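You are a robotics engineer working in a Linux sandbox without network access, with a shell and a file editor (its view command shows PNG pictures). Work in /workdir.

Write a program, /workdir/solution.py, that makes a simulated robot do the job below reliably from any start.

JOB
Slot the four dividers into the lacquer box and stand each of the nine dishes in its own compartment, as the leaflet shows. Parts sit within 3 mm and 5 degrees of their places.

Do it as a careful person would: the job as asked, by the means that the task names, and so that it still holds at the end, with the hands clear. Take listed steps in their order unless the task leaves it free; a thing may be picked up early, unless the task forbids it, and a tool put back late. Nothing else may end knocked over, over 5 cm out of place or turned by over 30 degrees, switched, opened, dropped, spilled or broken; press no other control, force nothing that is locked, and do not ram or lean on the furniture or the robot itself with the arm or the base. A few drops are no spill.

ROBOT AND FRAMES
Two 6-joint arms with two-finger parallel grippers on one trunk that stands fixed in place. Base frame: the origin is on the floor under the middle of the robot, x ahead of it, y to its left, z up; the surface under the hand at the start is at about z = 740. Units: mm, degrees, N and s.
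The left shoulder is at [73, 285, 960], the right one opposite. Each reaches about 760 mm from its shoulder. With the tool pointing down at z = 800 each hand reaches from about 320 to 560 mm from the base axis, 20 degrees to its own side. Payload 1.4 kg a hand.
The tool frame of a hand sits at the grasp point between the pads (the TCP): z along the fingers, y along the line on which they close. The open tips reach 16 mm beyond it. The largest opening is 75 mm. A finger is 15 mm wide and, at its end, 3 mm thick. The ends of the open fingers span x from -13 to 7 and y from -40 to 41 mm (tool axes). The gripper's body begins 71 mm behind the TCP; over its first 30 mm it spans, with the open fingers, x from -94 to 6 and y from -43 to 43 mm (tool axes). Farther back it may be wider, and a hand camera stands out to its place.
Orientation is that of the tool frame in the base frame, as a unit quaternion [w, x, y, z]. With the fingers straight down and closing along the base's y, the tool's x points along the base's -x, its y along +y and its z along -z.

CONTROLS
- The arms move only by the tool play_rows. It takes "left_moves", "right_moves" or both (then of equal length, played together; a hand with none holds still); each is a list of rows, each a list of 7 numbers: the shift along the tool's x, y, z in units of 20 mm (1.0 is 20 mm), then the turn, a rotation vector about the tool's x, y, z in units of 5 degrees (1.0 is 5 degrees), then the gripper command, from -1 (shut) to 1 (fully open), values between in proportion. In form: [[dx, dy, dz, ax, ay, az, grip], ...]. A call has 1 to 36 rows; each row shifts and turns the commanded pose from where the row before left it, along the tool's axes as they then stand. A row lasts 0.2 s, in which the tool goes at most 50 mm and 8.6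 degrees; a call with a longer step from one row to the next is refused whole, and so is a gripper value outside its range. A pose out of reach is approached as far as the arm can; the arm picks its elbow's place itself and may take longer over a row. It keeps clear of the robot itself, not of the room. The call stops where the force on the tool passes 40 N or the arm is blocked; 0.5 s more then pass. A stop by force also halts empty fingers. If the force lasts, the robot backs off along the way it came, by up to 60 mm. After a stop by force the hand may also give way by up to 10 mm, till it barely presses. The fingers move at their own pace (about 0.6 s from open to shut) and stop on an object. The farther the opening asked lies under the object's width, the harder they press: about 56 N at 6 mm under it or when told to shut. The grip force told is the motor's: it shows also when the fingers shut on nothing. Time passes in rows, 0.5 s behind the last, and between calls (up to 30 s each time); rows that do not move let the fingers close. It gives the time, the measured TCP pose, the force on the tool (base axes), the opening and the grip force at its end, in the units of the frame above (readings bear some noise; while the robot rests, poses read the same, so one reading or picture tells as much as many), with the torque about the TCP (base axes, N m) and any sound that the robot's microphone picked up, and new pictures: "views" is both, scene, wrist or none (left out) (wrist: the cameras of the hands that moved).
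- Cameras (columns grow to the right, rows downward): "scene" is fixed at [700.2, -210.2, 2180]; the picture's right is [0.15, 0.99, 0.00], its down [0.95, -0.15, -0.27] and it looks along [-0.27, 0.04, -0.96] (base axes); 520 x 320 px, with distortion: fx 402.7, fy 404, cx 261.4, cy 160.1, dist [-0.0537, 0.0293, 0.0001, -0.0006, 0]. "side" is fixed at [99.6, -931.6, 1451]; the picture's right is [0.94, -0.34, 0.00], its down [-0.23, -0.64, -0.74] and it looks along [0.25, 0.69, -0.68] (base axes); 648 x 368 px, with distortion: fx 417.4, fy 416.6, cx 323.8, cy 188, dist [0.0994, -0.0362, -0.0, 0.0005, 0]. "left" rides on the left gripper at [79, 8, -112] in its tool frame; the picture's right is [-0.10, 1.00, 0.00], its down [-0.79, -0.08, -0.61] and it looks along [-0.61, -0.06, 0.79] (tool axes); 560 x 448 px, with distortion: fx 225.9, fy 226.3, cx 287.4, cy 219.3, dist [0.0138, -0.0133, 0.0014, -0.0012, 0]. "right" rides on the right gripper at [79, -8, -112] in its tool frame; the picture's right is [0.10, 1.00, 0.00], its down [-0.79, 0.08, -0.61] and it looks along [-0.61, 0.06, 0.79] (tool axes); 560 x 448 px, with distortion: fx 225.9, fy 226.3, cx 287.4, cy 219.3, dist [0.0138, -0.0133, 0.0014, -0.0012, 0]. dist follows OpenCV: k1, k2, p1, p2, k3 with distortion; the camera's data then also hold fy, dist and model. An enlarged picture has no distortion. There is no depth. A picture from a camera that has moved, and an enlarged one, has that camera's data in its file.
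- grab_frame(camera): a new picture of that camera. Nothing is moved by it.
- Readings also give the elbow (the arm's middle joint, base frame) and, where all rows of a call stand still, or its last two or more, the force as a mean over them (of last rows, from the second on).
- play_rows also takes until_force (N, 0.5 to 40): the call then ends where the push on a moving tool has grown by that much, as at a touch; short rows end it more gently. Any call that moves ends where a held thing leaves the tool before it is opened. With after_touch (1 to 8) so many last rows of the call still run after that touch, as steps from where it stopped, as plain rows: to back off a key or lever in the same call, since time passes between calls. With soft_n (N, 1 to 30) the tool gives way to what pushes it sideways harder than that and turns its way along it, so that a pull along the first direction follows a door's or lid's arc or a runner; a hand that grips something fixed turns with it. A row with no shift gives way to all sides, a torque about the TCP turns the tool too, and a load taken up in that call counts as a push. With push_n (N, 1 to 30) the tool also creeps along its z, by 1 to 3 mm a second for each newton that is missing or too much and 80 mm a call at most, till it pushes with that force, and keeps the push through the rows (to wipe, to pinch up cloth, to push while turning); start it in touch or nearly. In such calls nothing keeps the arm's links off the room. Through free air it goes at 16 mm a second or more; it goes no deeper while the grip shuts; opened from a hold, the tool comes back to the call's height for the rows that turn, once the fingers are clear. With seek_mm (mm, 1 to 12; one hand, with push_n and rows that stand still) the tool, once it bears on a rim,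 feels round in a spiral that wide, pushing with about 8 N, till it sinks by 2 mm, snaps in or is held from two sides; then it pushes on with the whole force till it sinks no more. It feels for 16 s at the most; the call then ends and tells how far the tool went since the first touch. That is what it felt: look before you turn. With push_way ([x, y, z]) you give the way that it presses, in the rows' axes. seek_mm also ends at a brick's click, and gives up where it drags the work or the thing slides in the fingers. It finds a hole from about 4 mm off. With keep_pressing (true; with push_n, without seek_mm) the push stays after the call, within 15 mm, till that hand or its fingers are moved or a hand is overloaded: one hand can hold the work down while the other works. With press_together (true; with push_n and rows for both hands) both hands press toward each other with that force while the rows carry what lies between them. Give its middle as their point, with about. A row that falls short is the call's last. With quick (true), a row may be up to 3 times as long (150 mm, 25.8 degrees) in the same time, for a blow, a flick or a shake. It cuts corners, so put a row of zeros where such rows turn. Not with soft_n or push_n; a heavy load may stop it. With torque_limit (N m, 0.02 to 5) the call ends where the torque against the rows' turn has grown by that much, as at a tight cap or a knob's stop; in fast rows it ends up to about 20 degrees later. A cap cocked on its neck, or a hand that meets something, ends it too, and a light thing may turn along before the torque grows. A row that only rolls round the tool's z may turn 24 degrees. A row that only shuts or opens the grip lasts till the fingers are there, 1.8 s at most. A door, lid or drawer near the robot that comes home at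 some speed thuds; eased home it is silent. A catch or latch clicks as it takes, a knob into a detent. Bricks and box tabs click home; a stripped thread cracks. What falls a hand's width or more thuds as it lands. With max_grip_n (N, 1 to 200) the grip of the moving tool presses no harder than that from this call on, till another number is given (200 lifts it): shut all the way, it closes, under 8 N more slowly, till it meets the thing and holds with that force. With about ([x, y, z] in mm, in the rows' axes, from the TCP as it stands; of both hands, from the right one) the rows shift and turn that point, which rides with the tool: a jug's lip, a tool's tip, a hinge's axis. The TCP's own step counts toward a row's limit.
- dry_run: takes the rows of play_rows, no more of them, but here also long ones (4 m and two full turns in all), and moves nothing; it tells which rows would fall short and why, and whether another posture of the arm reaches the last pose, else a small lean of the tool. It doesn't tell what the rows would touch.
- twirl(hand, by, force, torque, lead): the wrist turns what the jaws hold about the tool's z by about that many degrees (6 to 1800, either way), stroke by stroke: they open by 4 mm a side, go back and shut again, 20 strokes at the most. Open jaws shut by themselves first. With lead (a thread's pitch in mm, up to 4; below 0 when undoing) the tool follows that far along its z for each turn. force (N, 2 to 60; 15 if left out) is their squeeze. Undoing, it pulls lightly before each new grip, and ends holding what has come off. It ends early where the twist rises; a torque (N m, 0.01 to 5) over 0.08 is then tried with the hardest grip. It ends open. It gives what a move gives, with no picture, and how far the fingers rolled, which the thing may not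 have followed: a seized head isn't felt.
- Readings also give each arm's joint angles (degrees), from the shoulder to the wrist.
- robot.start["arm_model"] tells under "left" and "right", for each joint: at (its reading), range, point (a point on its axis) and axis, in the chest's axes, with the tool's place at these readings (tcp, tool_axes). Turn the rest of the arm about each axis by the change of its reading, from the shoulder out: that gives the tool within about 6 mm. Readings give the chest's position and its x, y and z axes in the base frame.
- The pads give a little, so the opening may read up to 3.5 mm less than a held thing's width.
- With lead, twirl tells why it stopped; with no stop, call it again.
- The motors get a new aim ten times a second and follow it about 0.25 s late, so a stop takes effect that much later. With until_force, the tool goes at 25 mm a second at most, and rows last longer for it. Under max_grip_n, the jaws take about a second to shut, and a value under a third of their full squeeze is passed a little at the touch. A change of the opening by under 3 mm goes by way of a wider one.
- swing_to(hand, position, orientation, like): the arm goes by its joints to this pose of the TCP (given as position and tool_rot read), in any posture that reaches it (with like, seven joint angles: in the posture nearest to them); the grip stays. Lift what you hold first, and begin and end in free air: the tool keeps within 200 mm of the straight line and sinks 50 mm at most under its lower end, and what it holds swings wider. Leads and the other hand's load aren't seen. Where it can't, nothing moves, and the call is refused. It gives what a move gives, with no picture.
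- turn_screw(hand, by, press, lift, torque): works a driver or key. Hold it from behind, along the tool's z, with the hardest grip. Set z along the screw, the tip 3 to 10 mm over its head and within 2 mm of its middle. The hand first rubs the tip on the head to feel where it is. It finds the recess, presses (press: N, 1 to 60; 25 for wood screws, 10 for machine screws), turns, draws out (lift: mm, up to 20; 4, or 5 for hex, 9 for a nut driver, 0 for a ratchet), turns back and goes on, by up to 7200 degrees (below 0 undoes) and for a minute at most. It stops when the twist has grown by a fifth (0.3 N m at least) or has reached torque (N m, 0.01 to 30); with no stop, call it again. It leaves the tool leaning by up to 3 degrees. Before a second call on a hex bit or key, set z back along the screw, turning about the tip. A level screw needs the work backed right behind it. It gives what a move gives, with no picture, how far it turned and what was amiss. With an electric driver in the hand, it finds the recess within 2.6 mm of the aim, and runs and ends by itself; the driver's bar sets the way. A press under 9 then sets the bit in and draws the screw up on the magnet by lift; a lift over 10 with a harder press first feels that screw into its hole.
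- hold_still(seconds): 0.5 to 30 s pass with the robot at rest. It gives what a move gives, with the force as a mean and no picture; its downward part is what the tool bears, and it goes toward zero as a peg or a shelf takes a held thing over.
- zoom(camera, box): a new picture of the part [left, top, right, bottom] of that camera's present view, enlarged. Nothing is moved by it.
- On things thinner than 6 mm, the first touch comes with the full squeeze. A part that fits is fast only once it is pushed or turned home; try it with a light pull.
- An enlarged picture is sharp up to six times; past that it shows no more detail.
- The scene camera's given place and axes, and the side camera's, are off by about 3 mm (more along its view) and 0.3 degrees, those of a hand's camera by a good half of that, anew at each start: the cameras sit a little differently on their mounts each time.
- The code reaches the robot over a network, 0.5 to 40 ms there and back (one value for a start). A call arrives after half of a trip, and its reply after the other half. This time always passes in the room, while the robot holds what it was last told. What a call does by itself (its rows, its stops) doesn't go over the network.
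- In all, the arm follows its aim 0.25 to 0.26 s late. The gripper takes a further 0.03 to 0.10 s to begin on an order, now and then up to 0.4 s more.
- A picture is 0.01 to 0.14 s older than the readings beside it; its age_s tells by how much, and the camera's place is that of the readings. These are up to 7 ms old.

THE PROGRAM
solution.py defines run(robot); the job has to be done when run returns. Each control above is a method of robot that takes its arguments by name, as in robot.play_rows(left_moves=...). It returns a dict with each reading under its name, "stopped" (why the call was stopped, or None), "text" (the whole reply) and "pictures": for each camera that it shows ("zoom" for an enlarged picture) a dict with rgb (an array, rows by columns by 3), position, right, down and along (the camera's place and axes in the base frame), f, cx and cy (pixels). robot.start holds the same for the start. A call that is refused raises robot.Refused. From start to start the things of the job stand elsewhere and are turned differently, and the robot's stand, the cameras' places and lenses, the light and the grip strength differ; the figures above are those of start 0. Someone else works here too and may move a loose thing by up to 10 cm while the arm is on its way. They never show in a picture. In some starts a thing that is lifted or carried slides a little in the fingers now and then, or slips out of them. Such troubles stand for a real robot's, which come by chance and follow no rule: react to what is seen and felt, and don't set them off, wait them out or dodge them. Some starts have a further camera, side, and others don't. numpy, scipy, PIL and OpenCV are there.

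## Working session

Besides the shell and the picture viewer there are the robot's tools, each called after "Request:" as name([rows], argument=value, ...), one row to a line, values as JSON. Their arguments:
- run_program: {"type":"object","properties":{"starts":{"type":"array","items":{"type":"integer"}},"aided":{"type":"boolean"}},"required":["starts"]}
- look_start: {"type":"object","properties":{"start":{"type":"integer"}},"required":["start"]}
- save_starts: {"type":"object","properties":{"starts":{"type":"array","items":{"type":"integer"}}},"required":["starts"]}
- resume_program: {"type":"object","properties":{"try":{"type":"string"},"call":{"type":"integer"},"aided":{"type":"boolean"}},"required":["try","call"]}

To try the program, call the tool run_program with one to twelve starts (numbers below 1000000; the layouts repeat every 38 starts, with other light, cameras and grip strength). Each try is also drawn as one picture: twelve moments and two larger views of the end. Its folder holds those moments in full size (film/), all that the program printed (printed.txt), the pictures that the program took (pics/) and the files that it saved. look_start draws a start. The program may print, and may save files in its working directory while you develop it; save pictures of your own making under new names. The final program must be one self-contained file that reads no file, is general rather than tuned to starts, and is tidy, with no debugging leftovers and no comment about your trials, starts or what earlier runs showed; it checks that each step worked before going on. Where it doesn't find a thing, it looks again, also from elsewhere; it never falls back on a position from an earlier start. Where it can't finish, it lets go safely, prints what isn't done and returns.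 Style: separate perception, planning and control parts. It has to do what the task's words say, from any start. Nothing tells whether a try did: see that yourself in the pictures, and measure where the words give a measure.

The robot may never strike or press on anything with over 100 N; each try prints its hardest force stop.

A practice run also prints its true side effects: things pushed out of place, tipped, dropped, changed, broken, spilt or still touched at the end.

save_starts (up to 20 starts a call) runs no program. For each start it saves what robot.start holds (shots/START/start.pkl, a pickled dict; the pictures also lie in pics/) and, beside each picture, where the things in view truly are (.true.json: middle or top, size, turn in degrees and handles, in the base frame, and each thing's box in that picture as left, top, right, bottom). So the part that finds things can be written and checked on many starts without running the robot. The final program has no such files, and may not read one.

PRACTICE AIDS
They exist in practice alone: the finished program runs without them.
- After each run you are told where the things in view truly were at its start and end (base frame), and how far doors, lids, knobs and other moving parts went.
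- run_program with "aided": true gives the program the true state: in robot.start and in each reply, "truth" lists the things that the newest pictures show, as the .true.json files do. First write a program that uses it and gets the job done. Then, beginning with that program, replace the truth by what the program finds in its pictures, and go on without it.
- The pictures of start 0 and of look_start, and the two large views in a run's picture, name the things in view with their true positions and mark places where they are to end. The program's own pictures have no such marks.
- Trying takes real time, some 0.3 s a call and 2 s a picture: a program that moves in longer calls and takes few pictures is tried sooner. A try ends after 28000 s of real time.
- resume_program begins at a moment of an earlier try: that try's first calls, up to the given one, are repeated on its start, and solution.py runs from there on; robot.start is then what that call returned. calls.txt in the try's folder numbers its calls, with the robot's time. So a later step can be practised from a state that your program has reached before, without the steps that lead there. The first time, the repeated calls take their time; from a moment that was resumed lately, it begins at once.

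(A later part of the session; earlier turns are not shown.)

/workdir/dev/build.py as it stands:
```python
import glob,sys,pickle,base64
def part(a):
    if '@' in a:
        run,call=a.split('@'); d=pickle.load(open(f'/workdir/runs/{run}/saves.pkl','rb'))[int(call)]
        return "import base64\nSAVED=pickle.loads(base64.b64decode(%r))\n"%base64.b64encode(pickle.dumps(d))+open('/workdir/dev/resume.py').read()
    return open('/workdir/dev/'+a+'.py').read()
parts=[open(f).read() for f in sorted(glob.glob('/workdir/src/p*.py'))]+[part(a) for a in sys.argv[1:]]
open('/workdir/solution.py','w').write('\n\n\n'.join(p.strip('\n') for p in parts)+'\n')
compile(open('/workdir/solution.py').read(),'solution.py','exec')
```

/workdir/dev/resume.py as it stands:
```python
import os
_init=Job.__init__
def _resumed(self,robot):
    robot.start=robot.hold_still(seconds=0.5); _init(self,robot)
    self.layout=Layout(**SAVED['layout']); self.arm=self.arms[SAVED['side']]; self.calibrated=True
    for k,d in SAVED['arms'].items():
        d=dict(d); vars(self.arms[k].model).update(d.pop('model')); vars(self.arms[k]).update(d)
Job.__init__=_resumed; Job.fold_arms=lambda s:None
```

```bash
cd /workdir; cat src/p4_plan.py
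```

```text
# ======================================================================================================
# Planning: what goes where, how to hold it, and by which way
# ======================================================================================================

# The leaflet's steps, in the box's frame: plain dividers across, black ones over them, then the dishes row by row.
SLOTS = ([("plain", level_pose((x, 0, BOX_FLOOR), 90)) for x in (SLOT_AT, -SLOT_AT)]
         + [("black", level_pose((0, y, BOX_FLOOR), 0)) for y in (-SLOT_AT, SLOT_AT)])
ROWS = (("black bean", "egg roll", "kelp roll"), ("fish cake", "prawn", "chestnut"),
        ("lotus root", "salmon roe", "carrot"))
CELLS = {name: pose((2 * SLOT_AT * (1 - row), 2 * SLOT_AT * (1 - column), BOX_FLOOR))
         for row, names in enumerate(ROWS) for column, name in enumerate(names)}

PARKED = {"left": np.array([55.0, -10, 115, 75, 0, 0]), "right": np.array([-100.0, -10, 115, 75, 0, 0])}
# Views of the box for calibration: ahead of its middle, aside, above the table, turned, and least lean.
CALIBRATION_VIEWS = ((-20, 0, 165, 0, 5), (0, 20, 140, 50, 5), (0, -20, 130, -50, 5), (-10, 0, 90, 0, -5),
                     (50, 0, 90, 0, 30), (-30, 50, 85, 30, 0), (-30, -50, 85, -30, 0), (-70, 0, 90, 0, 15))
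HALF_TURN = level_pose((0, 0, 0), 180)
BAR_OPENING, BAR_RELEASE, DISH_OPENING = 26.0, 14.0, 63.0
BAR_SLOPE = 3.0                 # a divider goes in with the end under the camera lower by this angle


def title(name):
    return f"{name} {'dish' if name in CELLS else 'divider'}"


@dataclass
class Layout:
    """Where the things are believed to be."""
    box: np.ndarray = None
    leaflet: np.ndarray = None
    racked: list = field(default_factory=list)      # loose dividers, as (kind, pose)
    filled: list = field(default_factory=list)      # dividers that are in, as (kind, pose in the box's frame)
    dishes: dict = field(default_factory=dict)
    placed: set = field(default_factory=set)        # dishes that were seen to stand in their places
    spots: list = field(default_factory=list)       # where a dish could stand, if nothing else does

    def in_box(self, points, margin=0.0):
        return np.abs(apply(inv(self.box), points)[..., :2]).max(-1) < BOX_OUTER + margin

    def has_room(self, name, place):
        return all(distance(upright(frame), place) > 58 for other, frame in self.dishes.items() if other != name)

    def rests(self, name, near, cells=True):
        """Free places where this dish can be put down for a while, the nearest first."""
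        places = [spot for spot in self.spots if not self.in_box(spot[:3, 3], DISH_RADIUS + 10)]
        places += [self.box @ cell for other, cell in CELLS.items() if other != name and cells]
        return sorted(filter(partial(self.has_room, name), places), key=partial(distance, near))

    def beside(self, bar):
        """A place on the tray between the clips of this divider and the next ones, on the side with more room."""
        return max((bar @ pose(side * 25 * Y) for side in (-1, 1)),
                   key=lambda place: min((distance(place, other) for _, other in self.racked), default=0))

    def solids(self, model, without=None):
        """What is in an arm's way."""
        wall = ((BOX_LINER, -BOX_OUTER, 0), (BOX_OUTER, BOX_OUTER, BOX_TOP))
        bar = ((-BAR_HALF, -BAR_SIDE, 0), (BAR_HALF, BAR_SIDE, BAR_TOP))
        solids = [Solid(np.eye(4), (-2000, -2000, 0), (2000, 2000, TABLE_Z - 2)), Solid(model.base, *ARM_PLATE, 9)]
        if self.box is not None:
            solids += [Solid(self.box @ level_pose((0, 0, 0), 90 * quarter), *wall) for quarter in range(4)]
            solids += [Solid(self.box @ frame, *bar) for _, frame in self.filled]
        for _, frame in self.racked:
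            solids += [Solid(frame, *bar), Solid(frame, *BAR_CLIP), Solid(frame @ HALF_TURN, *BAR_CLIP)]
        solids += [Solid(frame, (0, 0, 0), (0, 0, DISH_TOP), DISH_RADIUS)
                   for name, frame in self.dishes.items() if name != without]
        if self.leaflet is not None:
            sheet = self.leaflet @ pose(rotation=turn(Y * LEAFLET_LEAN))
            solids.append(Solid(sheet, (-3, -LEAFLET_HALF - 3, 0), (15, LEAFLET_HALF + 3, LEAFLET_LENGTH + 10)))
        return solids


@dataclass
class Solid:
    """A cuboid between two corners, widened sideways by a radius."""
    frame: np.ndarray
    low: tuple
    high: tuple
    radius: float = 0.0

    def distance(self, points):
        local = (points - self.frame[:3, 3]) @ self.frame[:3, :3]
        x, y, up = np.moveaxis(np.maximum(self.low - local, local - self.high), -1, 0)
        out = np.hypot(np.maximum(x, 0), np.maximum(y, 0)) + np.minimum(np.maximum(x, y), 0) - self.radius
        return np.hypot(np.maximum(out, 0), np.maximum(up, 0)) + np.minimum(np.maximum(out, up), 0)


@dataclass
class Grasp:
    tool: np.ndarray        # the tool's pose in the part's frame
    cost: float
    firm: bool = True       # good for a long way and for an exact end


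@dataclass
class Station:
    """How a hand stands at one end of a move."""
    spin: np.ndarray        # how the grasp is turned on the part, as a pose
    way: np.ndarray         # the shift by which it comes and leaves


@dataclass
class Move:
    side: str
    grasp: Grasp
    pick: Station
    cost: float
    stopover: np.ndarray = None     # where a dish is put down to be taken anew


@dataclass
class Load:
    """The part in the hand."""
    name: str               # a dish's name or a divider's kind
    pose: np.ndarray        # in the tool's frame
    grasp: Grasp
    stopover: np.ndarray = None
    setbacks: int = 0

    def corners(self, tool):
        return apply(tool @ self.pose, DISH_HULL if self.name in CELLS else BAR_HULL)

    def balls(self):
        balls = DISH_BALLS if self.name in CELLS else BAR_BALLS
        return np.column_stack([apply(self.pose, balls[:, :3]), balls[:, 3]])


def hand_pose(point, yaw=0.0, lean=0.0, bank=0.0, pad=(0, 0, 0)):
    """The tool's pose that brings the place pad on the fingers to point. A positive lean lowers the camera."""
    rotation = turn(Z * yaw) @ turn(X * bank) @ turn(-Y * lean) @ TOOL_DOWN
    return pose(point - rotation @ np.asarray(pad, float), rotation)


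def hand_balls(side, opening):
    """The hand as balls (x, y, z, radius) in the tool's frame, a small margin included."""
    balls = [(*HAND_CAMERA + Y * (8 if side == "left" else -8), 16), (55, 0, -117, 12), (28, 0, -117, 12),
             (-44, -20, -72, 36), (-44, 20, -72, 36), (-44, 0, -120, 38), (-44, 0, -166, 42)]
    balls += [(x, y, z, 5) for x in (-94, -44, 6) for y in (-43, 0, 43) for z in (-62, -100)]
    for z in (16, 8, 0, -10, -20, -32, -45, -57):
        back, thickness = (np.interp(-z, -FINGER[:, 0], FINGER[:, k]) for k in (1, 2))
        balls += [(x, sign * (opening / 2 + y), z, 1.5 - z / 25) for sign in (-1, 1)
                  for x, y in ((back, 0), (back, thickness), ((back + FINGER_FRONT) / 2, thickness),
                               (FINGER_FRONT, thickness), (FINGER_FRONT, 0))]
    return np.array(balls, float)


# A divider is given room for its far end to sag on the way.
BAR_BALLS = np.array([(x, 0, min(3, -4 - x / 8), 5) for x in np.linspace(-BAR_HALF, BAR_HALF, 25)])
DISH_BALLS = np.array([(*point, 6) for height in (6, 31) for point in circle(12) * 20 + height * Z])


def clearance(tools, balls, solids):
    """The least gap between the balls and the solids, for each tool pose."""
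    centres = np.einsum("nij,bj->nbi", tools[:, :3, :3], balls[:, :3]) + tools[:, None, :3, 3]
    gaps = np.full(len(tools), 50.0)
    for solid in solids:
        near = solid.distance(tools[:, :3, 3]) < 230
        gaps[near] = np.minimum(gaps[near], (solid.distance(centres[near]) - balls[:, 3]).min(1))
    return gaps


def strain(model, tools):
    """How awkward the postures for these poses are; infinite for those that the arm cannot hold steadily."""
    joints = model.joints(tools)
    _, _, elbow, pitch, sideways, roll = np.moveaxis(np.abs(joints), -1, 0)
    excess = np.stack([(model.least_elbow + 32 - elbow) / 14, (elbow - 135) / 15, (pitch - 78) / 6, sideways / 35, (roll - 90) / 20])
    possible = (joints > JOINT_MIN + 2).all(-1) & (joints < JOINT_MAX - 2).all(-1) & (elbow > model.least_elbow)
    unlucky = sum(4 * np.exp(-(((joints - posture) / 15) ** 2).sum(-1)) for posture in model.setbacks)
    return np.where(possible, (np.maximum(excess, 0) ** 2).sum(0) + unlucky, np.inf)


def stations(model, place, grasps, spins, ways, balls, solids, spin_costs=0.0):
    """For each grasp, the cost of holding a part at this place, and the best way to stand there."""
    tools = place @ spins @ np.array([grasp.tool for grasp in grasps])[:, None]

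    def add_cost(cost, shift, weight):
        open_ = np.isfinite(cost)
        if open_.any():
            cost[open_] += weight * strain(model, pose(shift) @ tools[open_])
            open_ = np.isfinite(cost)
            gaps = clearance(pose(shift) @ tools[open_], balls, solids)
            cost[open_] += np.where(gaps < 0, np.inf, 2 * weight * np.exp(-np.abs(gaps) / 4))
        return cost

    there = add_cost(np.zeros(tools.shape[:2]) + spin_costs, np.zeros(3), 1.0)
    costs, chosen = np.full(len(grasps), np.inf), [None] * len(grasps)
    for rank, way in enumerate(ways):
        total = np.where(np.isinf(costs)[:, None], there + 3 * rank, np.inf)
        total = add_cost(add_cost(total, way, 0.2), way / 2, 0.1)
        for index in np.flatnonzero(np.isfinite(total).any(1)):
            costs[index], chosen[index] = total[index].min(), Station(spins[total[index].argmin()], way)
    return costs, chosen


def viewpoint(model, layout, point, yaw, least_lean):
    """An easy and clear pose for looking down from about this point, or None."""
    tools = np.array([hand_pose(point, yaw, lean) for lean in sorted(range(least_lean, 50, 5), key=abs)])
    easy = (strain(model, tools) < 2) & (clearance(tools, hand_balls(model.side, FULL_OPENING), layout.solids(model)) > 18)
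    return tools[easy.argmax()] if easy.any() else None


def calibration_views(model, layout):
    """Poses for looking at the box, each chosen with the model as it has been learnt by then."""
    frame = level_pose(layout.box[:3, 3], bearing(layout.box[:3, 3] - ARM_ROOT[model.side]))
    tools = (viewpoint(model, layout, apply(frame, (ahead, aside, height)), yaw_of(frame) + yaw, least_lean)
             for ahead, aside, height, yaw, least_lean in CALIBRATION_VIEWS)
    return (tool for tool in tools if tool is not None)


def lookouts(model, layout):
    """Poses from which the hand's camera covers the table as far as the arm reaches."""
    root, outward = ARM_ROOT[model.side], np.sign(ARM_ROOT[model.side][1])
    tools = [viewpoint(model, layout, apply(level_pose(root, outward * yaw), (reach, 0, -30)), outward * yaw, 0)
             for yaw, reach in ((25, 320), (-15, 300), (-55, 360), (-50, 480), (-15, 470), (20, 470))]
    return [tool for tool in tools if tool is not None]


def close_views(models, layout, point):
    """Hands and poses from which a camera sees this point from near by, past the arms' plate."""
    views = []
    for side in sorted(models, key=lambda side: abs(np.linalg.norm(point - ARM_ROOT[side]) - 430)):
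        frame = level_pose(point, bearing(point - ARM_ROOT[side]))
        for ahead, yaw in ((0, 0), (20, 50), (20, -50), (60, 85), (60, -85), (-50, 0), (-100, 0)):
            tool = viewpoint(models[side], layout, apply(frame, (ahead, 0, 85)), yaw_of(frame) + yaw, -10)
            if tool is not None and apply(tool, HAND_CAMERA)[0] > ARM_PLATE[1][0] + 25:
                views.append((side, tool))
    return views


def side_views(model, layout, bar):
    """Poses from which the camera sees this divider whole and from the side, where its height shows."""
    inward = np.copysign(1, (inv(bar) @ layout.box)[1, 3])
    tools = [viewpoint(model, layout, apply(bar, (along, inward * aside, height)), yaw_of(bar) - inward * yaw, -10)
             for along, aside, height, yaw in ((-10, 80, 90, 20), (-10, -70, 90, -20), (-30, 85, 80, 0),
                                               (-30, -75, 80, 0), (-50, 50, 80, 0))]
    return [tool for tool in tools if tool is not None]


def showing_pose(grasp):
    """The tool's pose for a divider over its slot, so far inward that its end is seen against the box's floor."""
    camera_beyond_end = -BAR_HALF - apply(grasp.tool, HAND_CAMERA)[0]
    return pose(X * np.clip(16 - 0.45 * camera_beyond_end, 0, 22)) @ grasp.tool


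def entry_pose(depth, gap, aside, slope, swing):
    """A divider on its way in, in its slot's frame: its low corner is depth under the rim and gap from the wall."""
    return pose((gap - BOX_INNER, aside, BOX_TOP - BOX_FLOOR - depth), turn((0, -slope, swing))) @ pose(X * BAR_HALF)


def between_pads(part, height):
    """A part's pose in the tool's frame once the pads have closed on it at this height and set it straight."""
    up = unit(part[:3, 2] * [1, 0, 1])
    return pose(apply(part, Z * height) * [1, 0, 1] - up * height, np.column_stack([np.cross(Y, up), Y, up]))


# How a divider stands in its slot's frame when one end or both have stayed on the rim.
HIGH_STANDS = [pose(Z * height, turn(Y * slope)) for height, slope in ((12, 5.6), (12, -5.6), (23, 0))]

# A divider is held near one end, so that the camera looks straight down on that end and its slot.
BAR_GRASPS = [Grasp(hand_pose((-offset, 0, height), lean=lean, pad=8 * Z),
                    ((lean + 5) / 22) ** 2 + ((offset - 55) / 25) ** 2 + (height - 17) / 4)
              for lean in range(-15, 46, 5) for offset in (55, 62, 69, 78, 90, 106) for height in (17, 22)]

# A dish is held across its middle. Fingertips alone draw a far one nearer, and a banked hand reaches under the plate.
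DISH_GRASPS = ([Grasp(hand_pose(height * Z, lean=lean, pad=8 * Z), (lean / 28) ** 2 + (height - 26) / 4)
                for lean in range(-25, 51, 5) for height in (26, 31)]
               + [Grasp(hand_pose((-short, 0, height), lean=lean, pad=(3, 0, 16)), cost + (short + 5) ** 2 / 12, False)
                  for lean, height, cost in ((50, 26, 7), (56, 26, 8), (59, 28, 9), (62, 30, 10), (64, 32, 12), (66, 33, 18))
                  for short in range(-5, 17, 3)]
               + [Grasp(hand_pose(height * Z, lean=lean, bank=bank, pad=8 * Z), (bank / 8) ** 2 + height / 8, False)
                  for lean in (-40, -30, -20) for bank in (-20, 0, 20) for height in (28, 35)])
BAR_WAYS = (58 * Z, 58 * Z - 12 * X)
DISH_WAYS = (50 * Z, 50 * Z - 12 * X, 36 * Z + 36 * X)


def bar_stations(model, layout, place, grasps, opening):
    return stations(model, place, grasps, np.array([np.eye(4), HALF_TURN]), BAR_WAYS,
                    hand_balls(model.side, opening), layout.solids(model))


def plan_bar(models, layout, index, slot):
    """The best way to take one of the standing dividers for this slot, or None."""
    moves, bar = [], layout.racked[index][1]
    afterwards = replace(layout, racked=layout.racked[:index] + layout.racked[index + 1:])
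    for side, model in models.items():
        pick_costs, picks = bar_stations(model, layout, bar, BAR_GRASPS, BAR_OPENING)
        costs = 0.5 * pick_costs + bar_stations(model, afterwards, layout.box @ slot, BAR_GRASPS, BAR_RELEASE)[0]
        moves += [Move(side, grasp, pick, grasp.cost + cost)
                  for grasp, pick, cost in zip(BAR_GRASPS, picks, costs) if np.isfinite(cost)]
    return min(moves, key=lambda move: move.cost, default=None)


def dish_stations(model, layout, name, dish, grasps, rolls=(0,)):
    """The pads may take a dish from any side. A fallen one may stay somewhat askew, since it then tips onto its foot."""
    fallen, balls = tilt_of(dish) > FALLEN, hand_balls(model.side, DISH_OPENING)
    yaws, rolls, skews = np.array(list(itertools.product(range(-180, 180, 10), rolls, range(-26, 27, 13) if fallen else (0,)))).T
    turns = (dish[:3, :3] if fallen else np.eye(3)) @ turn(np.outer(yaws, Z)) @ turn(np.outer(rolls + skews, Y))
    costs = (skews / 13) ** 2
    if fallen:
        balls = np.concatenate([balls, hand_balls(model.side, 2 * DISH_RADIUS + 2)])
        camera_heights = np.array([grasp.tool[:3, :3] @ HAND_CAMERA for grasp in grasps]) @ turns[:, 2].T
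        costs = costs + (np.maximum(60 - camera_heights, 0) / 20) ** 2
    return stations(model, upright(dish), grasps, pose(DISH_MIDDLE, turns) @ pose(-DISH_MIDDLE), DISH_WAYS,
                    balls, layout.solids(model, name), costs)


def plan_rest(model, layout, load, places):
    """The first of these places where the hand can put its load down, turned to suit the hand, and the way there."""
    for place in places:
        if load.name in CELLS:
            place = upright(place)
            (put,) = dish_stations(model, layout, load.name, place, [load.grasp])[1]
        else:
            (put,) = bar_stations(model, layout, place, [load.grasp], BAR_RELEASE)[1]
        if put:
            return place @ put.spin, put.way
    return None


def plan_dish(models, layout, name, rests=()):
    """The first of the cheapest moves that bring a dish to its compartment, by way of these resting places, or None."""
    places = [layout.dishes[name], layout.box @ CELLS[name], *rests]
    if not layout.has_room(name, places[1]):
        return None
    holding = np.array([grasp.cost for grasp in DISH_GRASPS])
    loose = np.array([not grasp.firm for grasp in DISH_GRASPS])
    points = np.array([place[:3, 3] for place in places])
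    lengths = np.linalg.norm(points[:, None] - points, axis=-1)[..., None]
    effort = 5 + holding + lengths * np.where(loose, 0.04, 0.002) + 15 * (layout.in_box(points)[:, None] & loose)
    effort[:, 1] += holding
    sides, steps, picks = list(models), [], []
    for side in sides:
        costs, chosen = zip(*(dish_stations(models[side], layout, name, place, DISH_GRASPS) for place in places))
        steps.append(0.6 * np.array(costs)[:, None] + costs + effort)
        picks.append(chosen[0])
    steps = np.stack(steps, 2)
    totals, onward = dijkstra(steps.min((2, 3)).T, indices=1, return_predecessors=True)
    if onward[0] < 0:
        return None
    hand, index = np.unravel_index(steps[0, onward[0]].argmin(), steps.shape[2:])
    return Move(sides[hand], DISH_GRASPS[index], picks[hand][index], totals[0], places[onward[0]] if onward[0] > 1 else None)


def plan_turning(models, layout, name):
    """For a fallen dish that cannot be righted as it lies: a move that lays it on its side within easy reach, or None."""
    moves = []
    for side, model in models.items():
        pick_costs, picks = dish_stations(model, layout, name, layout.dishes[name], DISH_GRASPS, rolls=(-90, 90))
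        for rest in layout.rests(name, pose(ARM_ROOT[side] + 340 * X))[:4]:
            costs = pick_costs + dish_stations(model, layout, name, rest, DISH_GRASPS)[0]
            moves += [Move(side, grasp, pick, grasp.cost + cost, rest)
                      for grasp, pick, cost in zip(DISH_GRASPS, picks, costs) if np.isfinite(cost)]
    return min(moves, key=lambda move: move.cost, default=None)


def glide(model, start, end, arch=0.0, held=None, pace=1.0):
    """Postures from one to another, one a row. The tool's height changes evenly, and a held part keeps its tilt."""
    first, last = model.tool(start), model.tool(end)
    rows = max(np.abs(end - start).max() / 4, np.linalg.norm((last - first)[:3, 3]) / 25, arch / 8) / pace
    shares = np.sin(np.linspace(0, np.pi / 2, int(rows + np.sqrt(rows)) + 3)[1:]) ** 2
    path = start + np.outer(shares, end - start)
    if rows * pace < 3:
        return path
    for joints, share in zip(path[:-1], shares):
        tool, righting = model.tool(joints), np.zeros(3)
        rise = first[2, 3] + share * (last - first)[2, 3] + arch * np.sin(np.pi * share) ** 0.6 - tool[2, 3]
        if held is not None:
            up = unit(((first + share * (last - first)) @ held)[:3, 2])
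            righting = np.degrees(np.cross((tool @ held)[:3, 2], up))
        free = [1, 3, 4, 5]
        joints[free] += np.linalg.solve(joint_jacobian(model.tool, joints)[2:, free], [rise, *righting])
    return np.clip(path, JOINT_MIN + 1, JOINT_MAX - 1)


def route(model, start, end, balls, solids, held=None):
    """The plainest path between two postures that keeps clear, or None."""
    def gaps(path):
        return clearance(np.array([model.tool(joints) for joints in path]), balls, solids)

    needed = min(3.0, gaps([start, end]).min() - 1)
    for arch in (0, 15, 35, 70):
        path = glide(model, start, end, arch, held)
        if gaps(path).min() >= needed:
            return path
    for share, (shoulder, elbow) in itertools.product((0.5, 0.0, 1.0), ((15, 100), (10, 85), (25, 75))):
        via = start + share * (end - start)
        via[1:4] = shoulder, elbow, min(via[1:4].sum() - shoulder - elbow, 86)
        path = np.concatenate([glide(model, start, via, 0, held), glide(model, via, end, 0, held)])
        if gaps(path).min() >= needed:
            return path
    return None
```

```bash
cd /workdir; grep -n "SURVEY\|TROUBLE\|!!" runs/026_start45/printed.txt | cut -c1-200; grep -n "SURVEY\|TROUBLE\|!!" runs/026_start50/printed.txt | cut -c1-200; cat src/p5_arm.py; cat dev/t36.py; cat dev/lib.py | head -60
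```

```text
1:SURVEY #0 c16 box [411.28   1.15] 2.1 bars 4 + 0 dishes 9 placed 0 leaflet True
23:SURVEY #17 c63 box [411.28   1.15] 2.1 bars 4 + 0 dishes 9 placed 0 leaflet True
1:SURVEY #0 c16 box [449.62  -2.03] -1.0 bars 4 + 0 dishes 9 placed 0 leaflet True
22:SURVEY #17 c63 box [449.63  -2.03] -1.0 bars 4 + 0 dishes 9 placed 0 leaflet True
249:   !! 238 {} stopped in row 15 (right hand): the held thing left the tool; the commanded pose is now the measured one
250:TROUBLE c238 the right arm was stopped: stopped in row 15 (right hand): the held thing left the tool; the command [367. -27. 828.] 13.4
252:SURVEY #75 c251 box [449.62  -1.86] -1.0 bars 0 + 4 dishes 8 placed 2 leaflet True |egg [-0.1  1.6] |blac[ 0.3 -1.5]
# ======================================================================================================
# Control: one arm
# ======================================================================================================

class Trouble(Exception):
    """A step did not work out."""


def enlarged(robot, camera, corner, size):
    return View(robot.zoom(camera=camera, box=[int(edge) for edge in (*corner, *(corner + size))])["pictures"]["zoom"])


class ArmModel:
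    """Where the tool truly is at given joint readings: joint offsets, and small shifts of root and tool."""

    DOUBT = np.array([2.0] * 6 + [10.0] * 3 + [1.5] * 3 + [0.3] * 3)
    NOISE = np.array([1.0] * 3 + [0.25] * 3)

    def __init__(self, side):
        self.side = side
        self.setbacks = []      # postures in which the present step went wrong; the next try takes others
        self.forget()

    def forget(self):
        self.errors, self.sightings = np.zeros(len(self.DOUBT)), []
        self.base = np.eye(4)       # where the robot stands by this arm's readings, in the fixed camera's terms

    def tool(self, joints, errors=None):
        errors = self.errors if errors is None else errors
        return pose(errors[6:9]) @ forward(self.side, joints + errors[:6]) @ nudge(errors[9:])

    def joints(self, tool):
        return inverse(self.side, pose(-self.errors[6:9]) @ tool @ inv(nudge(self.errors[9:]))) - self.errors[:6]

    @property
    def least_elbow(self):
        """Where the hand hangs farther in than it is read, the arm stretches to make up for it and is straight sooner."""
        return np.clip(25 + 3 * self.errors[1:4].sum(), 24, 44)

    def reaches(self, tool):
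        joints = self.joints(tool)
        return np.all((joints > JOINT_MIN) & (joints < JOINT_MAX + 1)) and joints[2] > self.least_elbow - 4

    def within_reach(self, tool):
        """The pose, drawn a little toward the shoulder if the arm would be too straight there."""
        tools = pose(np.outer(range(5), unit((ARM_ROOT[self.side] - tool[:3, 3]) * [1, 1, 0]))) @ tool
        return tools[np.argmax(self.joints(tools)[:, 2] > self.least_elbow)]

    def learn(self, joints, tool):
        def misfit(errors):
            return np.concatenate([twist(self.tool(at, errors), seen) / self.NOISE for at, seen in self.sightings]
                                  + [errors / self.DOUBT])

        self.sightings.append((joints, tool))
        self.errors = least_squares(misfit, self.errors, loss="soft_l1", f_scale=2.0, max_nfev=8).x
        self.base = pose(np.mean([(seen - forward(self.side, at))[:3, 3] for at, seen in self.sightings], 0) * [1, 1, 0])


class Arm:
    """Moves one arm by its joints, leaning on each by its friction, and takes its hand's pictures."""

    FRICTION = np.array([0.39, 0.57, 0.48, 0.44, 0.53, 0.44])    # how far a moving joint trails its command,
    REACH_FRICTION = np.array([0, 0.85, 0, 0, 0, 0]) / 1000      # and how much farther for each mm of reach
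    SCATTER = np.array([0.05, 0.13, 0.28, 0.12, 0.09, 0.09])     # how far it may still land from its aim
    STIFFNESS = np.array([1400.0] * 3 + [175.0] * 3)             # N mm for each degree
    JOINT_SETS = np.array(list(itertools.product((False, True), repeat=6))[1:])

    def __init__(self, robot, side):
        self.robot, self.side, self.model = robot, side, ArmModel(side)
        self.opening, self.mount = FULL_OPENING, None
        self.weight, self.droop = 0.0, np.zeros(6)
        self._read(robot.start)
        self.command = forward(side, self.joints)

    def _read(self, reply):
        """Keep a reply's readings. The joints are sharpened with the pose that is read beside them."""
        sign = -1 if self.side == "left" else 1
        told = np.delete(reply[f"{self.side}_joint angles"], 2)
        joints = (told - [0, 0, 0, 0, 90, 0]) * [sign, 1, 1, 1, -sign, -sign]
        rotation = Rotation.from_quat(np.roll(reply[f"{self.side}_tool_rot"], -1)).as_matrix()
        weights = 0.04 / np.array([0.2] * 3 + [0.08] * 3)
        jacobian = joint_jacobian(lambda at: forward(self.side, at), joints) * weights[:, None]
        misfit = twist(forward(self.side, joints), pose(reply[f"{self.side}_position"], rotation)) * weights
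        self.joints = joints + np.linalg.solve(jacobian.T @ jacobian + np.eye(6), jacobian.T @ misfit)
        self.width, self.force = reply[f"{self.side}_gripper_width"], np.array(reply[f"{self.side}_wrist_force"])

    @property
    def tool(self):
        return self.model.tool(self.joints)

    def take_stock(self):
        """Swing up a little in free air. This fixes the commanded pose, from which all rows count."""
        joints = np.clip(self.joints - [0, 2, 0, -2, 0, 0], JOINT_MIN + [1, 1, 12, 1, 1, 1], JOINT_MAX - 2)
        goal = forward(self.side, joints)
        self._read(self.robot.swing_to(hand=self.side, position=goal[:3, 3].tolist(),
                                       orientation=np.roll(Rotation.from_matrix(goal[:3, :3]).as_quat(), 1).tolist()))
        self.command = goal

    def _rows_to(self, joints):
        goal = forward(self.side, np.clip(joints, JOINT_MIN + [1, 1, 4, 0.3, 1, 0.3], JOINT_MAX - 0.3))
        step = inv(self.command) @ goal
        count = int(max(np.linalg.norm(step[:3, 3]) / 48, np.linalg.norm(turn_of(step)) / 8.2)) + 1
        spin, grip = turn_of(step) / count, float(np.clip(2 * self.opening / FULL_OPENING - 1, -1, 1))
        self.command = goal
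        return [(turn(-spin * k) @ step[:3, 3] / count / 20).tolist() + (spin / 5).tolist() + [grip]
                for k in range(count)]

    def _play(self, rows, **options):
        for first in range(0, len(rows), 36):
            reply = self.robot.play_rows(**{f"{self.side}_moves": rows[first:first + 36]}, **options)
            self._read(reply)
            short = [text for name, text in reply.items() if name.startswith(f"{self.side} hand out of reach")]
            if reply["stopped"] or short:
                self.command = forward(self.side, self.joints)
                raise Trouble(f"the {self.side} arm was stopped: {reply['stopped'] or short[0]}")

    def _order(self, joints, leaning=0.0):
        """The command under which the joints come to this posture, leaning this way on their friction."""
        place = partial(forward, self.side)
        reach = np.hypot(*(place(joints)[:3, 3] - ARM_ROOT[self.side])[:2])
        bearing = self.weight * np.degrees(joint_jacobian(place, joints)[2]) / self.STIFFNESS
        return joints + self.droop + bearing + leaning * (self.FRICTION + reach * self.REACH_FRICTION)

    def follow(self, path):
        """Pass through postures, one a row, then wait and take the lean off the joints so that they stay."""
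        rows, aim, leaning = [], self.joints, np.zeros(6)
        for joints in path:
            leaning, aim = np.clip(leaning + (joints - aim) / 0.03, -1, 1), joints
            rows += self._rows_to(self._order(aim, leaning))
        self._play(rows + [row for share in (1, 1, 0) for row in self._rows_to(self._order(aim, share * leaning))])

    def sweep(self, path):
        """Follow a path through free air. What each joint then falls short of its aim tells of its droop."""
        moving = np.abs(path[-1] - self.joints) > 1
        self.follow(path)
        self.droop += 0.15 * np.clip(path[-1] - self.joints, -0.7, 0.7) * moving

    def miss(self, goal, focus):
        """How far a frame that rides on the tool is from where the goal would put it, in that frame's axes."""
        return twist(np.eye(4), inv(goal @ focus) @ self.tool @ focus)

    def posture(self, goal, focus, slack, joint_sets=JOINT_SETS):
        """Joints that bring the focus to the goal. Rough joints stay still where smoother ones can make up for them."""
        if not self.model.reaches(goal):
            raise Trouble(f"the {self.side} arm cannot reach there")
        ideal, undo = self.model.joints(goal), inv(goal @ focus)
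        jacobian = joint_jacobian(lambda at: undo @ self.model.tool(at) @ focus, ideal) / np.array(slack)[:, None]
        choices = []
        for moving in joint_sets:
            off = np.where(moving, 0, self.joints - ideal)
            off[moving] = np.linalg.lstsq(jacobian[:, moving], -jacobian @ off, rcond=None)[0]
            left = np.abs(jacobian @ off)
            choices.append(((left.max() > 0.7, left @ left + ((jacobian * self.SCATTER * moving) ** 2).sum()), off))
        return ideal + min(choices, key=lambda choice: choice[0])[1]

    def step(self, goal, focus=np.eye(4), slack=(1, 1, 1, 0.5, 0.5, 0.5), pace=0.5):
        self.follow(glide(self.model, self.joints, self.posture(goal, focus, slack), pace=pace))

    def feel_along(self, goals, focus, slack):
        """Pass through nearby poses in touch with something. The elbow, the roughest joint, takes no part."""
        self.follow([self.posture(goal, focus, slack, [np.arange(6) != 2]) for goal in goals])

    def settle(self, goal, focus, slack, tries=5):
        """Step toward the goal until the readings put the focus within its slack."""
        for _ in range(tries):
            if np.all(np.abs(self.miss(goal, focus)) <= slack):
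                break
            self.step(goal, focus, slack)

    def align(self, sight, focus, slack, looks=3):
        """Settle on the goal that sight() gives from a new picture, until a picture shows the focus there."""
        for _ in range(looks):
            goal = sight()
            if np.all(np.abs(self.miss(goal, focus)) <= slack):
                break
            self.settle(goal, focus, 0.75 * np.array(slack), tries=4)
        return goal

    def grip(self, opening, **limit):
        self.opening = opening
        self._play([row for _ in range(3) for row in self._rows_to(self._order(self.joints))], **limit)

    def look(self):
        """A picture from the hand's camera, placed by the arm's model, with the gripper blanked out."""
        view = View(self.robot.grab_frame(camera=self.side)["pictures"][self.side])
        if self.mount is None:
            fit = fit_shape(view, partial(finger_outline, opening=self.opening), self.tool, (2, 2, 2, 0.2, 0.2, 0.2), view.pose)
            if not fit.holds(0.7):
                raise Trouble(f"the {self.side} hand's camera does not show the fingers")
            self.mount = inv(fit.pose) @ view.pose
        view.pose = self.tool @ self.mount
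        view.hidden = view.covered([apply(self.model.base, PLATE_HULL), *gripper_solids(self.tool, self.width + 1)], 2)
        return view

    def look_closer(self, view, points):
        """The part of a view from the present posture that shows these points, enlarged."""
        pixels = view.project(points)
        size = view.size * np.clip(((np.ptp(pixels, axis=0) + 12) / view.size).max(), 1 / 6, 1)
        close = enlarged(self.robot, self.side, np.clip((pixels.max(0) + pixels.min(0) - size) / 2, 0, view.size - size), size)
        close.pose = view.pose @ inv(view.given) @ close.given
        close.hidden = close.covered(gripper_solids(self.tool, self.width + 1), 6)
        return close
from lib import *
def state(run,call=None):
    S=pickle.load(open(glob.glob(f'/workdir/runs/{run}')[0]+'/saves.pkl','rb')); s=S[call or max(S)]
    lay=Layout(**s['layout']); models={}
    for k,a in s['arms'].items():
        m=ArmModel(k); vars(m).update(a['model']); m.setbacks=[]; models[k]=m
    return lay,models
if __name__=='__main__':
    lay,models=state('023_start73',377)
    cell=lay.box@CELLS['carrot']; print(cell[:3,3],lay.dishes['carrot'][:3,3],lay.dishes['salmon roe'][:3,3],yaw_of(lay.box))
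    for place in (cell,lay.dishes['carrot']):
      for s,m in models.items():
        c,st=dish_stations(m,lay,'carrot',place,DISH_GRASPS)
        print(s,[(round(np.degrees(np.arcsin(g.tool[0,2]))),g.firm,round(x,1),round(yaw_of(t.spin))) for g,x,t in zip(DISH_GRASPS,c,st) if t])
    for s,m in models.items():
      print(s)
      for lean in range(-25,16,5):
        T=np.array([pose(cell[:3,3])@hand_pose(26*Z,yaw,lean,pad=8*Z) for yaw in range(-120,121,15)])
        print(lean,' '.join('%4.0f/%-4.0f'%(a,min(b,99)) for a,b in zip(clearance(T,hand_balls(s,63),lay.solids(['carrot'])),np.maximum(strain(m,T),strain(m,pose(50*Z)@T)))))
import glob,sys,pickle,json,time
sys.path.insert(0,'/workdir/dev')
from mont import mont
import util
for _f in sorted(glob.glob('/workdir/src/p*.py')): exec(compile(open(_f).read(),_f,'exec'))
np.set_printoptions(precision=2,suppress=True,linewidth=180)
def rpose(r,s):
    q=r[s+'_tool_rot']; return pose(r[s+'_position'],Rotation.from_quat(list(q[1:])+[q[0]]).as_matrix())
def draw(view,sets,mask=None,scale=1):
    im=np.ascontiguousarray(view.rgb[...,::-1].astype(np.uint8))
    if mask is not None: im[cv2.morphologyEx(mask,cv2.MORPH_GRADIENT,np.ones((2,2)))>0]=(255,0,255)
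    im=cv2.resize(im,None,fx=scale,fy=scale,interpolation=cv2.INTER_CUBIC)
    for (fn,T),col in zip(sets,[(0,255,0),(255,255,0),(0,255,255),(255,0,0)]*9):
        p=view.project(apply(T,fn(apply(inv(T),view.pose[:3,3]))[:,0])); p=p[view.shows(p)]
        for u in (p+.5)*scale-.5: cv2.circle(im,tuple(np.round(u*8).astype(int)),4,col,-1,cv2.LINE_AA,3)
    return im
def load(f):
    d=json.load(open(f[:-4]+'.json')); d['rgb']=cv2.imread(f)[...,::-1]; return d
def truths(run):
    L=pickle.load(open(run+'/log.pkl','rb')); return L
def surveys():
    import os
    for r in sorted(glob.glob('/workdir/runs/010_*')+glob.glob('/workdir/runs/008_*')):
        s=int(r.split('start')[1]); f=f'/workdir/dev/cache/mosaic{s}.pkl'
        if not os.path.exists(f):
            L=pickle.load(open(r+'/log.pkl','rb')); v=stitched(View(L['scene']),[View(t) for t in L['tiles']],3)
            os.makedirs('/workdir/dev/cache',exist_ok=True); pickle.dump(packed(v),open(f,'wb'))
        yield s,View(pickle.load(open(f,'rb'))),util.truth(s)
def packed(v):
    r,d,a,p=v.pose[:3].T
    return dict(rgb=v.rgb.clip(0,255).astype(np.uint8),position=p,right=r,down=d,along=a,f=v.focal[0],fy=v.focal[1],cx=v.centre[0],cy=v.centre[1],dist=v.distortion)
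def runlog(run):
    r=glob.glob(f'/workdir/runs/{run}')[0]; return pickle.load(open(r+'/log.pkl','rb'))
def unpack(e):
    d=dict(e['view']); d['rgb']=cv2.imdecode(d['png'],1)[...,::-1]; v=View(d)
    if e['wrist']: v.hidden=v.covered([PLATE_HULL,*gripper_solids(e['tool'],e['width']+1)],2)
    return v
def shown(e,scale=1,marks=True):
    v=unpack(e); im=draw(v,[(partial(globals()[f['name']],**f['kw']),f['pose']) for f in e['fits'][-(3 if e['wrist'] else 40):] if f['name'] in globals() and marks],None,scale); return im
```

```bash
cd /workdir; python3 dev/build.py trace drop2; python3 -m pyflakes solution.py 2>/dev/null | head; python3 -c "
import importlib.util
s=importlib.util.spec_from_file_location('s','solution.py'); m=importlib.util.module_from_spec(s); import sys; sys.modules['s']=m; s.loader.exec_module(m); print('ok')"
```

```text
ok
```

Request:
run_program(starts=[45,50,53,73], aided=true)

```text
start 45: the program ran to its end; ended at 1234 s after 659 calls; force stops 0; side effects: none; picture: runs/027_start45/film.png
truly, at the start (base frame, mm): lacquer box middle [416.0, 3.0, 755.0], turned -88.0 degrees; plain divider middle [454.0, 321.0, 755.0], turned 0.0 degrees; black divider middle [454.0, 371.0, 755.0], turned 0.0 degrees; plain divider middle [455.0, 221.0, 755.0], turned 0.0 degrees; black divider middle [454.0, 271.0, 755.0], turned 0.0 degrees; black bean dish middle [452.0, -322.0, 764.0], turned 3.0 degrees; egg roll dish middle [787.0, -362.0, 760.0], turned -42.0 degrees; kelp roll dish middle [391.0, -210.0, 764.0], turned 16.0 degrees; fish cake dish middle [551.0, -350.0, 764.0], turned 88.0 degrees; prawn dish middle [593.0, -108.0, 760.0], turned -22.0 degrees; chestnut dish middle [565.0, -275.0, 764.0],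 turned 95.0 degrees; lotus root dish middle [374.0, -306.0, 764.0], turned -126.0 degrees; salmon roe dish middle [460.0, -473.0, 760.0], turned 70.0 degrees; carrot dish middle [329.0, -463.0, 760.0], turned 112.0 degrees; divider tray middle [454.0, 296.0, 746.0], turned -90.0 degrees; serving tray middle [465.0, -275.0, 746.0], turned -90.0 degrees
truly, at the end (base frame, mm): lacquer box middle [430.0, 31.0, 755.0], turned -88.0 degrees; plain divider middle [469.0, 32.0, 758.0], turned -88.0 degrees; black divider middle [429.0, 70.0, 758.0], turned 2.0 degrees; plain divider middle [391.0, 30.0, 758.0], turned -88.0 degrees; black divider middle [431.0, -9.0, 758.0], turned 2.0 degrees; black bean dish middle [506.0, 111.0, 767.0], turned -59.0 degrees; egg roll dish middle [510.0, 32.0, 767.0], turned 135.0 degrees; kelp roll dish middle [510.0, -46.0, 767.0], turned 144.0 degrees; fish cake dish middle [429.0, 109.0, 767.0], turned 137.0 degrees; prawn dish middle [431.0, 30.0, 767.0], turned 8.0 degrees; chestnut dish middle [433.0, -48.0, 767.0], turned 145.0 degrees; lotus root dish middle [350.0, 107.0, 767.0], turned -76.0 degrees; salmon roe dish middle [352.0, 28.0, 767.0], turned 150.0 degrees; carrot dish middle [354.0, -52.0, 767.0], turned -168.0 degrees; divider tray middle [454.0, 296.0, 746.0], turned -90.0 degrees

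start 50: the program ran to its end; ended at 1306 s after 714 calls; force stops 0; side effects: none; picture: runs/027_start50/film.png
truly, at the start (base frame, mm): lacquer box middle [446.0, -6.0, 755.0], turned -91.0 degrees; plain divider middle [515.0, 310.0, 755.0], turned 0.0 degrees; black divider middle [515.0, 360.0, 755.0], turned 0.0 degrees; plain divider middle [515.0, 210.0, 755.0], turned 0.0 degrees; black divider middle [515.0, 260.0, 755.0], turned 0.0 degrees; black bean dish middle [571.0, -478.0, 760.0], turned -38.0 degrees; egg roll dish middle [428.0, -196.0, 764.0], turned -23.0 degrees; kelp roll dish middle [383.0, -280.0, 764.0], turned 99.0 degrees; fish cake dish middle [801.0, -270.0, 760.0], turned -99.0 degrees; prawn dish middle [523.0, -372.0, 764.0], turned 43.0 degrees; chestnut dish middle [550.0, -285.0, 764.0], turned 125.0 degrees; lotus root dish middle [428.0, -363.0, 764.0], turned -112.0 degrees; salmon roe dish middle [515.0, -193.0, 764.0], turned 169.0 degrees; carrot dish middle [636.0, -2.0, 760.0], turned -89.0 degrees; divider tray middle [515.0, 285.0, 746.0], turned -90.0 degrees
truly, at the end (base frame, mm): lacquer box middle [446.0, -6.0, 755.0], turned -91.0 degrees; plain divider middle [407.0, -4.0, 758.0], turned -91.0 degrees; black divider middle [447.0, 34.0, 758.0], turned -1.0 degrees; plain divider middle [486.0, -6.0, 758.0], turned -91.0 degrees; black divider middle [445.0, -45.0, 758.0], turned -1.0 degrees; black bean dish middle [527.0, 72.0, 767.0], turned 23.0 degrees; egg roll dish middle [525.0, -6.0, 767.0], turned 81.0 degrees; kelp roll dish middle [524.0, -85.0, 767.0], turned 116.0 degrees; fish cake dish middle [447.0, 73.0, 767.0], turned -60.0 degrees; prawn dish middle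 [446.0, -5.0, 767.0], turned 102.0 degrees; chestnut dish middle [446.0, -86.0, 767.0], turned -178.0 degrees; lotus root dish middle [369.0, 75.0, 767.0], turned -51.0 degrees; salmon roe dish middle [368.0, -4.0, 767.0], turned 81.0 degrees; carrot dish middle [365.0, -83.0, 767.0], turned -109.0 degrees

start 53: the program ran to its end; ended at 1986 s after 942 calls; force stops 0; side effects: none; picture: runs/027_start53/film.png
truly, at the start (base frame, mm): lacquer box middle [346.0, -47.0, 755.0], turned 87.0 degrees; plain divider middle [358.0, 270.0, 755.0], turned -5.0 degrees; black divider middle [362.0, 320.0, 755.0], turned -5.0 degrees; plain divider middle [350.0, 171.0, 755.0], turned -5.0 degrees; black divider middle [354.0, 221.0, 755.0], turned -5.0 degrees; black bean dish middle [365.0, -407.0, 764.0], turned -90.0 degrees; egg roll dish middle [545.0, -468.0, 760.0], turned 86.0 degrees; kelp roll dish middle [372.0, -322.0, 764.0], turned -101.0 degrees; fish cake dish middle [368.0, -498.0, 760.0], turned -156.0 degrees; prawn dish middle [269.0, -229.0, 764.0], turned 110.0 degrees; chestnut dish middle [177.0, -268.0, 760.0], turned 84.0 degrees; lotus root dish middle [228.0, -489.0, 760.0], turned -57.0 degrees; salmon roe dish middle [497.0, -268.0, 765.0], turned 59.0 degrees; carrot dish middle [467.0, -349.0, 764.0], turned -111.0 degrees; divider tray middle [356.0, 245.0, 746.0], turned -95.0 degrees; serving tray middle [365.0, -325.0, 746.0], turned -90.0 degrees
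truly, at the end (base frame, mm): lacquer box middle [346.0, -47.0, 755.0], turned 87.0 degrees; plain divider middle [386.0, -49.0, 758.0], turned -93.0 degrees; black divider middle [344.0, -86.0, 758.0], turned -3.0 degrees; plain divider middle [307.0, -45.0, 758.0], turned -93.0 degrees; black divider middle [348.0, -8.0, 758.0], turned -3.0 degrees; black bean dish middle [430.0, 28.0, 767.0], turned -21.0 degrees; egg roll dish middle [425.0, -51.0, 767.0], turned 62.0 degrees; kelp roll dish middle [421.0, -130.0, 767.0], turned -52.0 degrees; fish cake dish middle [350.0, 32.0, 767.0], turned -169.0 degrees; prawn dish middle [346.0, -47.0, 767.0], turned 101.0 degrees; chestnut dish middle [177.0, -268.0, 760.0], turned 84.0 degrees; lotus root dish middle [228.0, -489.0, 760.0], turned -57.0 degrees; salmon roe dish middle [497.0, -268.0, 764.0], turned 59.0 degrees; carrot dish middle [467.0, -349.0, 764.0], turned -111.0 degrees; divider tray middle [356.0, 245.0, 746.0], turned -95.0 degrees

start 73: the program ran to its end; ended at 1060 s after 560 calls; force stops 0; side effects: none; picture: runs/027_start73/film.png
truly, at the start (base frame, mm): lacquer box middle [300.0, 1.0, 755.0], turned -92.0 degrees; plain divider middle [360.0, 310.0, 755.0], turned -1.0 degrees; black divider middle [361.0, 360.0, 755.0], turned -1.0 degrees; plain divider middle [359.0, 210.0, 755.0], turned -1.0 degrees; black divider middle [359.0, 260.0, 755.0], turned -1.0 degrees; black bean dish middle [456.0, -367.0, 764.0], turned -27.0 degrees; egg roll dish middle [491.0, 104.0, 760.0], turned 135.0 degrees; kelp roll dish middle [674.0, -316.0, 760.0], turned 162.0 degrees; fish cake dish middle [456.0, -456.0, 760.0], turned 175.0 degrees; prawn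 dish middle [265.0, -193.0, 764.0], turned 58.0 degrees; chestnut dish middle [451.0, -196.0, 764.0], turned -36.0 degrees; lotus root dish middle [367.0, -463.0, 760.0], turned 149.0 degrees; salmon roe dish middle [368.0, -344.0, 764.0], turned -124.0 degrees; carrot dish middle [245.0, -309.0, 764.0], turned -66.0 degrees; serving tray middle [365.0, -275.0, 746.0], turned -90.0 degrees; divider tray middle [360.0, 285.0, 746.0], turned -91.0 degrees
truly, at the end (base frame, mm): lacquer box middle [300.0, 1.0, 755.0], turned -92.0 degrees; plain divider middle [339.0, 0.0, 758.0], turned -92.0 degrees; black divider middle [299.0, -39.0, 758.0], turned -2.0 degrees; plain divider middle [261.0, 3.0, 758.0], turned -92.0 degrees; black divider middle [302.0, 41.0, 758.0], turned -2.0 degrees; black bean dish middle [381.0, 76.0, 767.0], turned 33.0 degrees; egg roll dish middle [379.0, -2.0, 767.0], turned 156.0 degrees; kelp roll dish middle [375.0, -80.0, 767.0], turned -151.0 degrees; fish cake dish middle [303.0, 79.0, 767.0], turned -134.0 degrees; prawn dish middle [300.0, 1.0, 767.0], turned 138.0 degrees; chestnut dish middle [297.0, -78.0, 767.0], turned -15.0 degrees; lotus root dish middle [224.0, 85.0, 767.0], turned 99.0 degrees; salmon roe dish middle [220.0, 4.0, 767.0], turned -135.0 degrees; carrot dish middle [217.0, -74.0, 767.0], turned -126.0 degrees; divider tray middle [360.0, 285.0, 746.0], turned -91.0 degrees; serving tray middle [365.0, -275.0, 746.0], turned -90.0 degrees
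```

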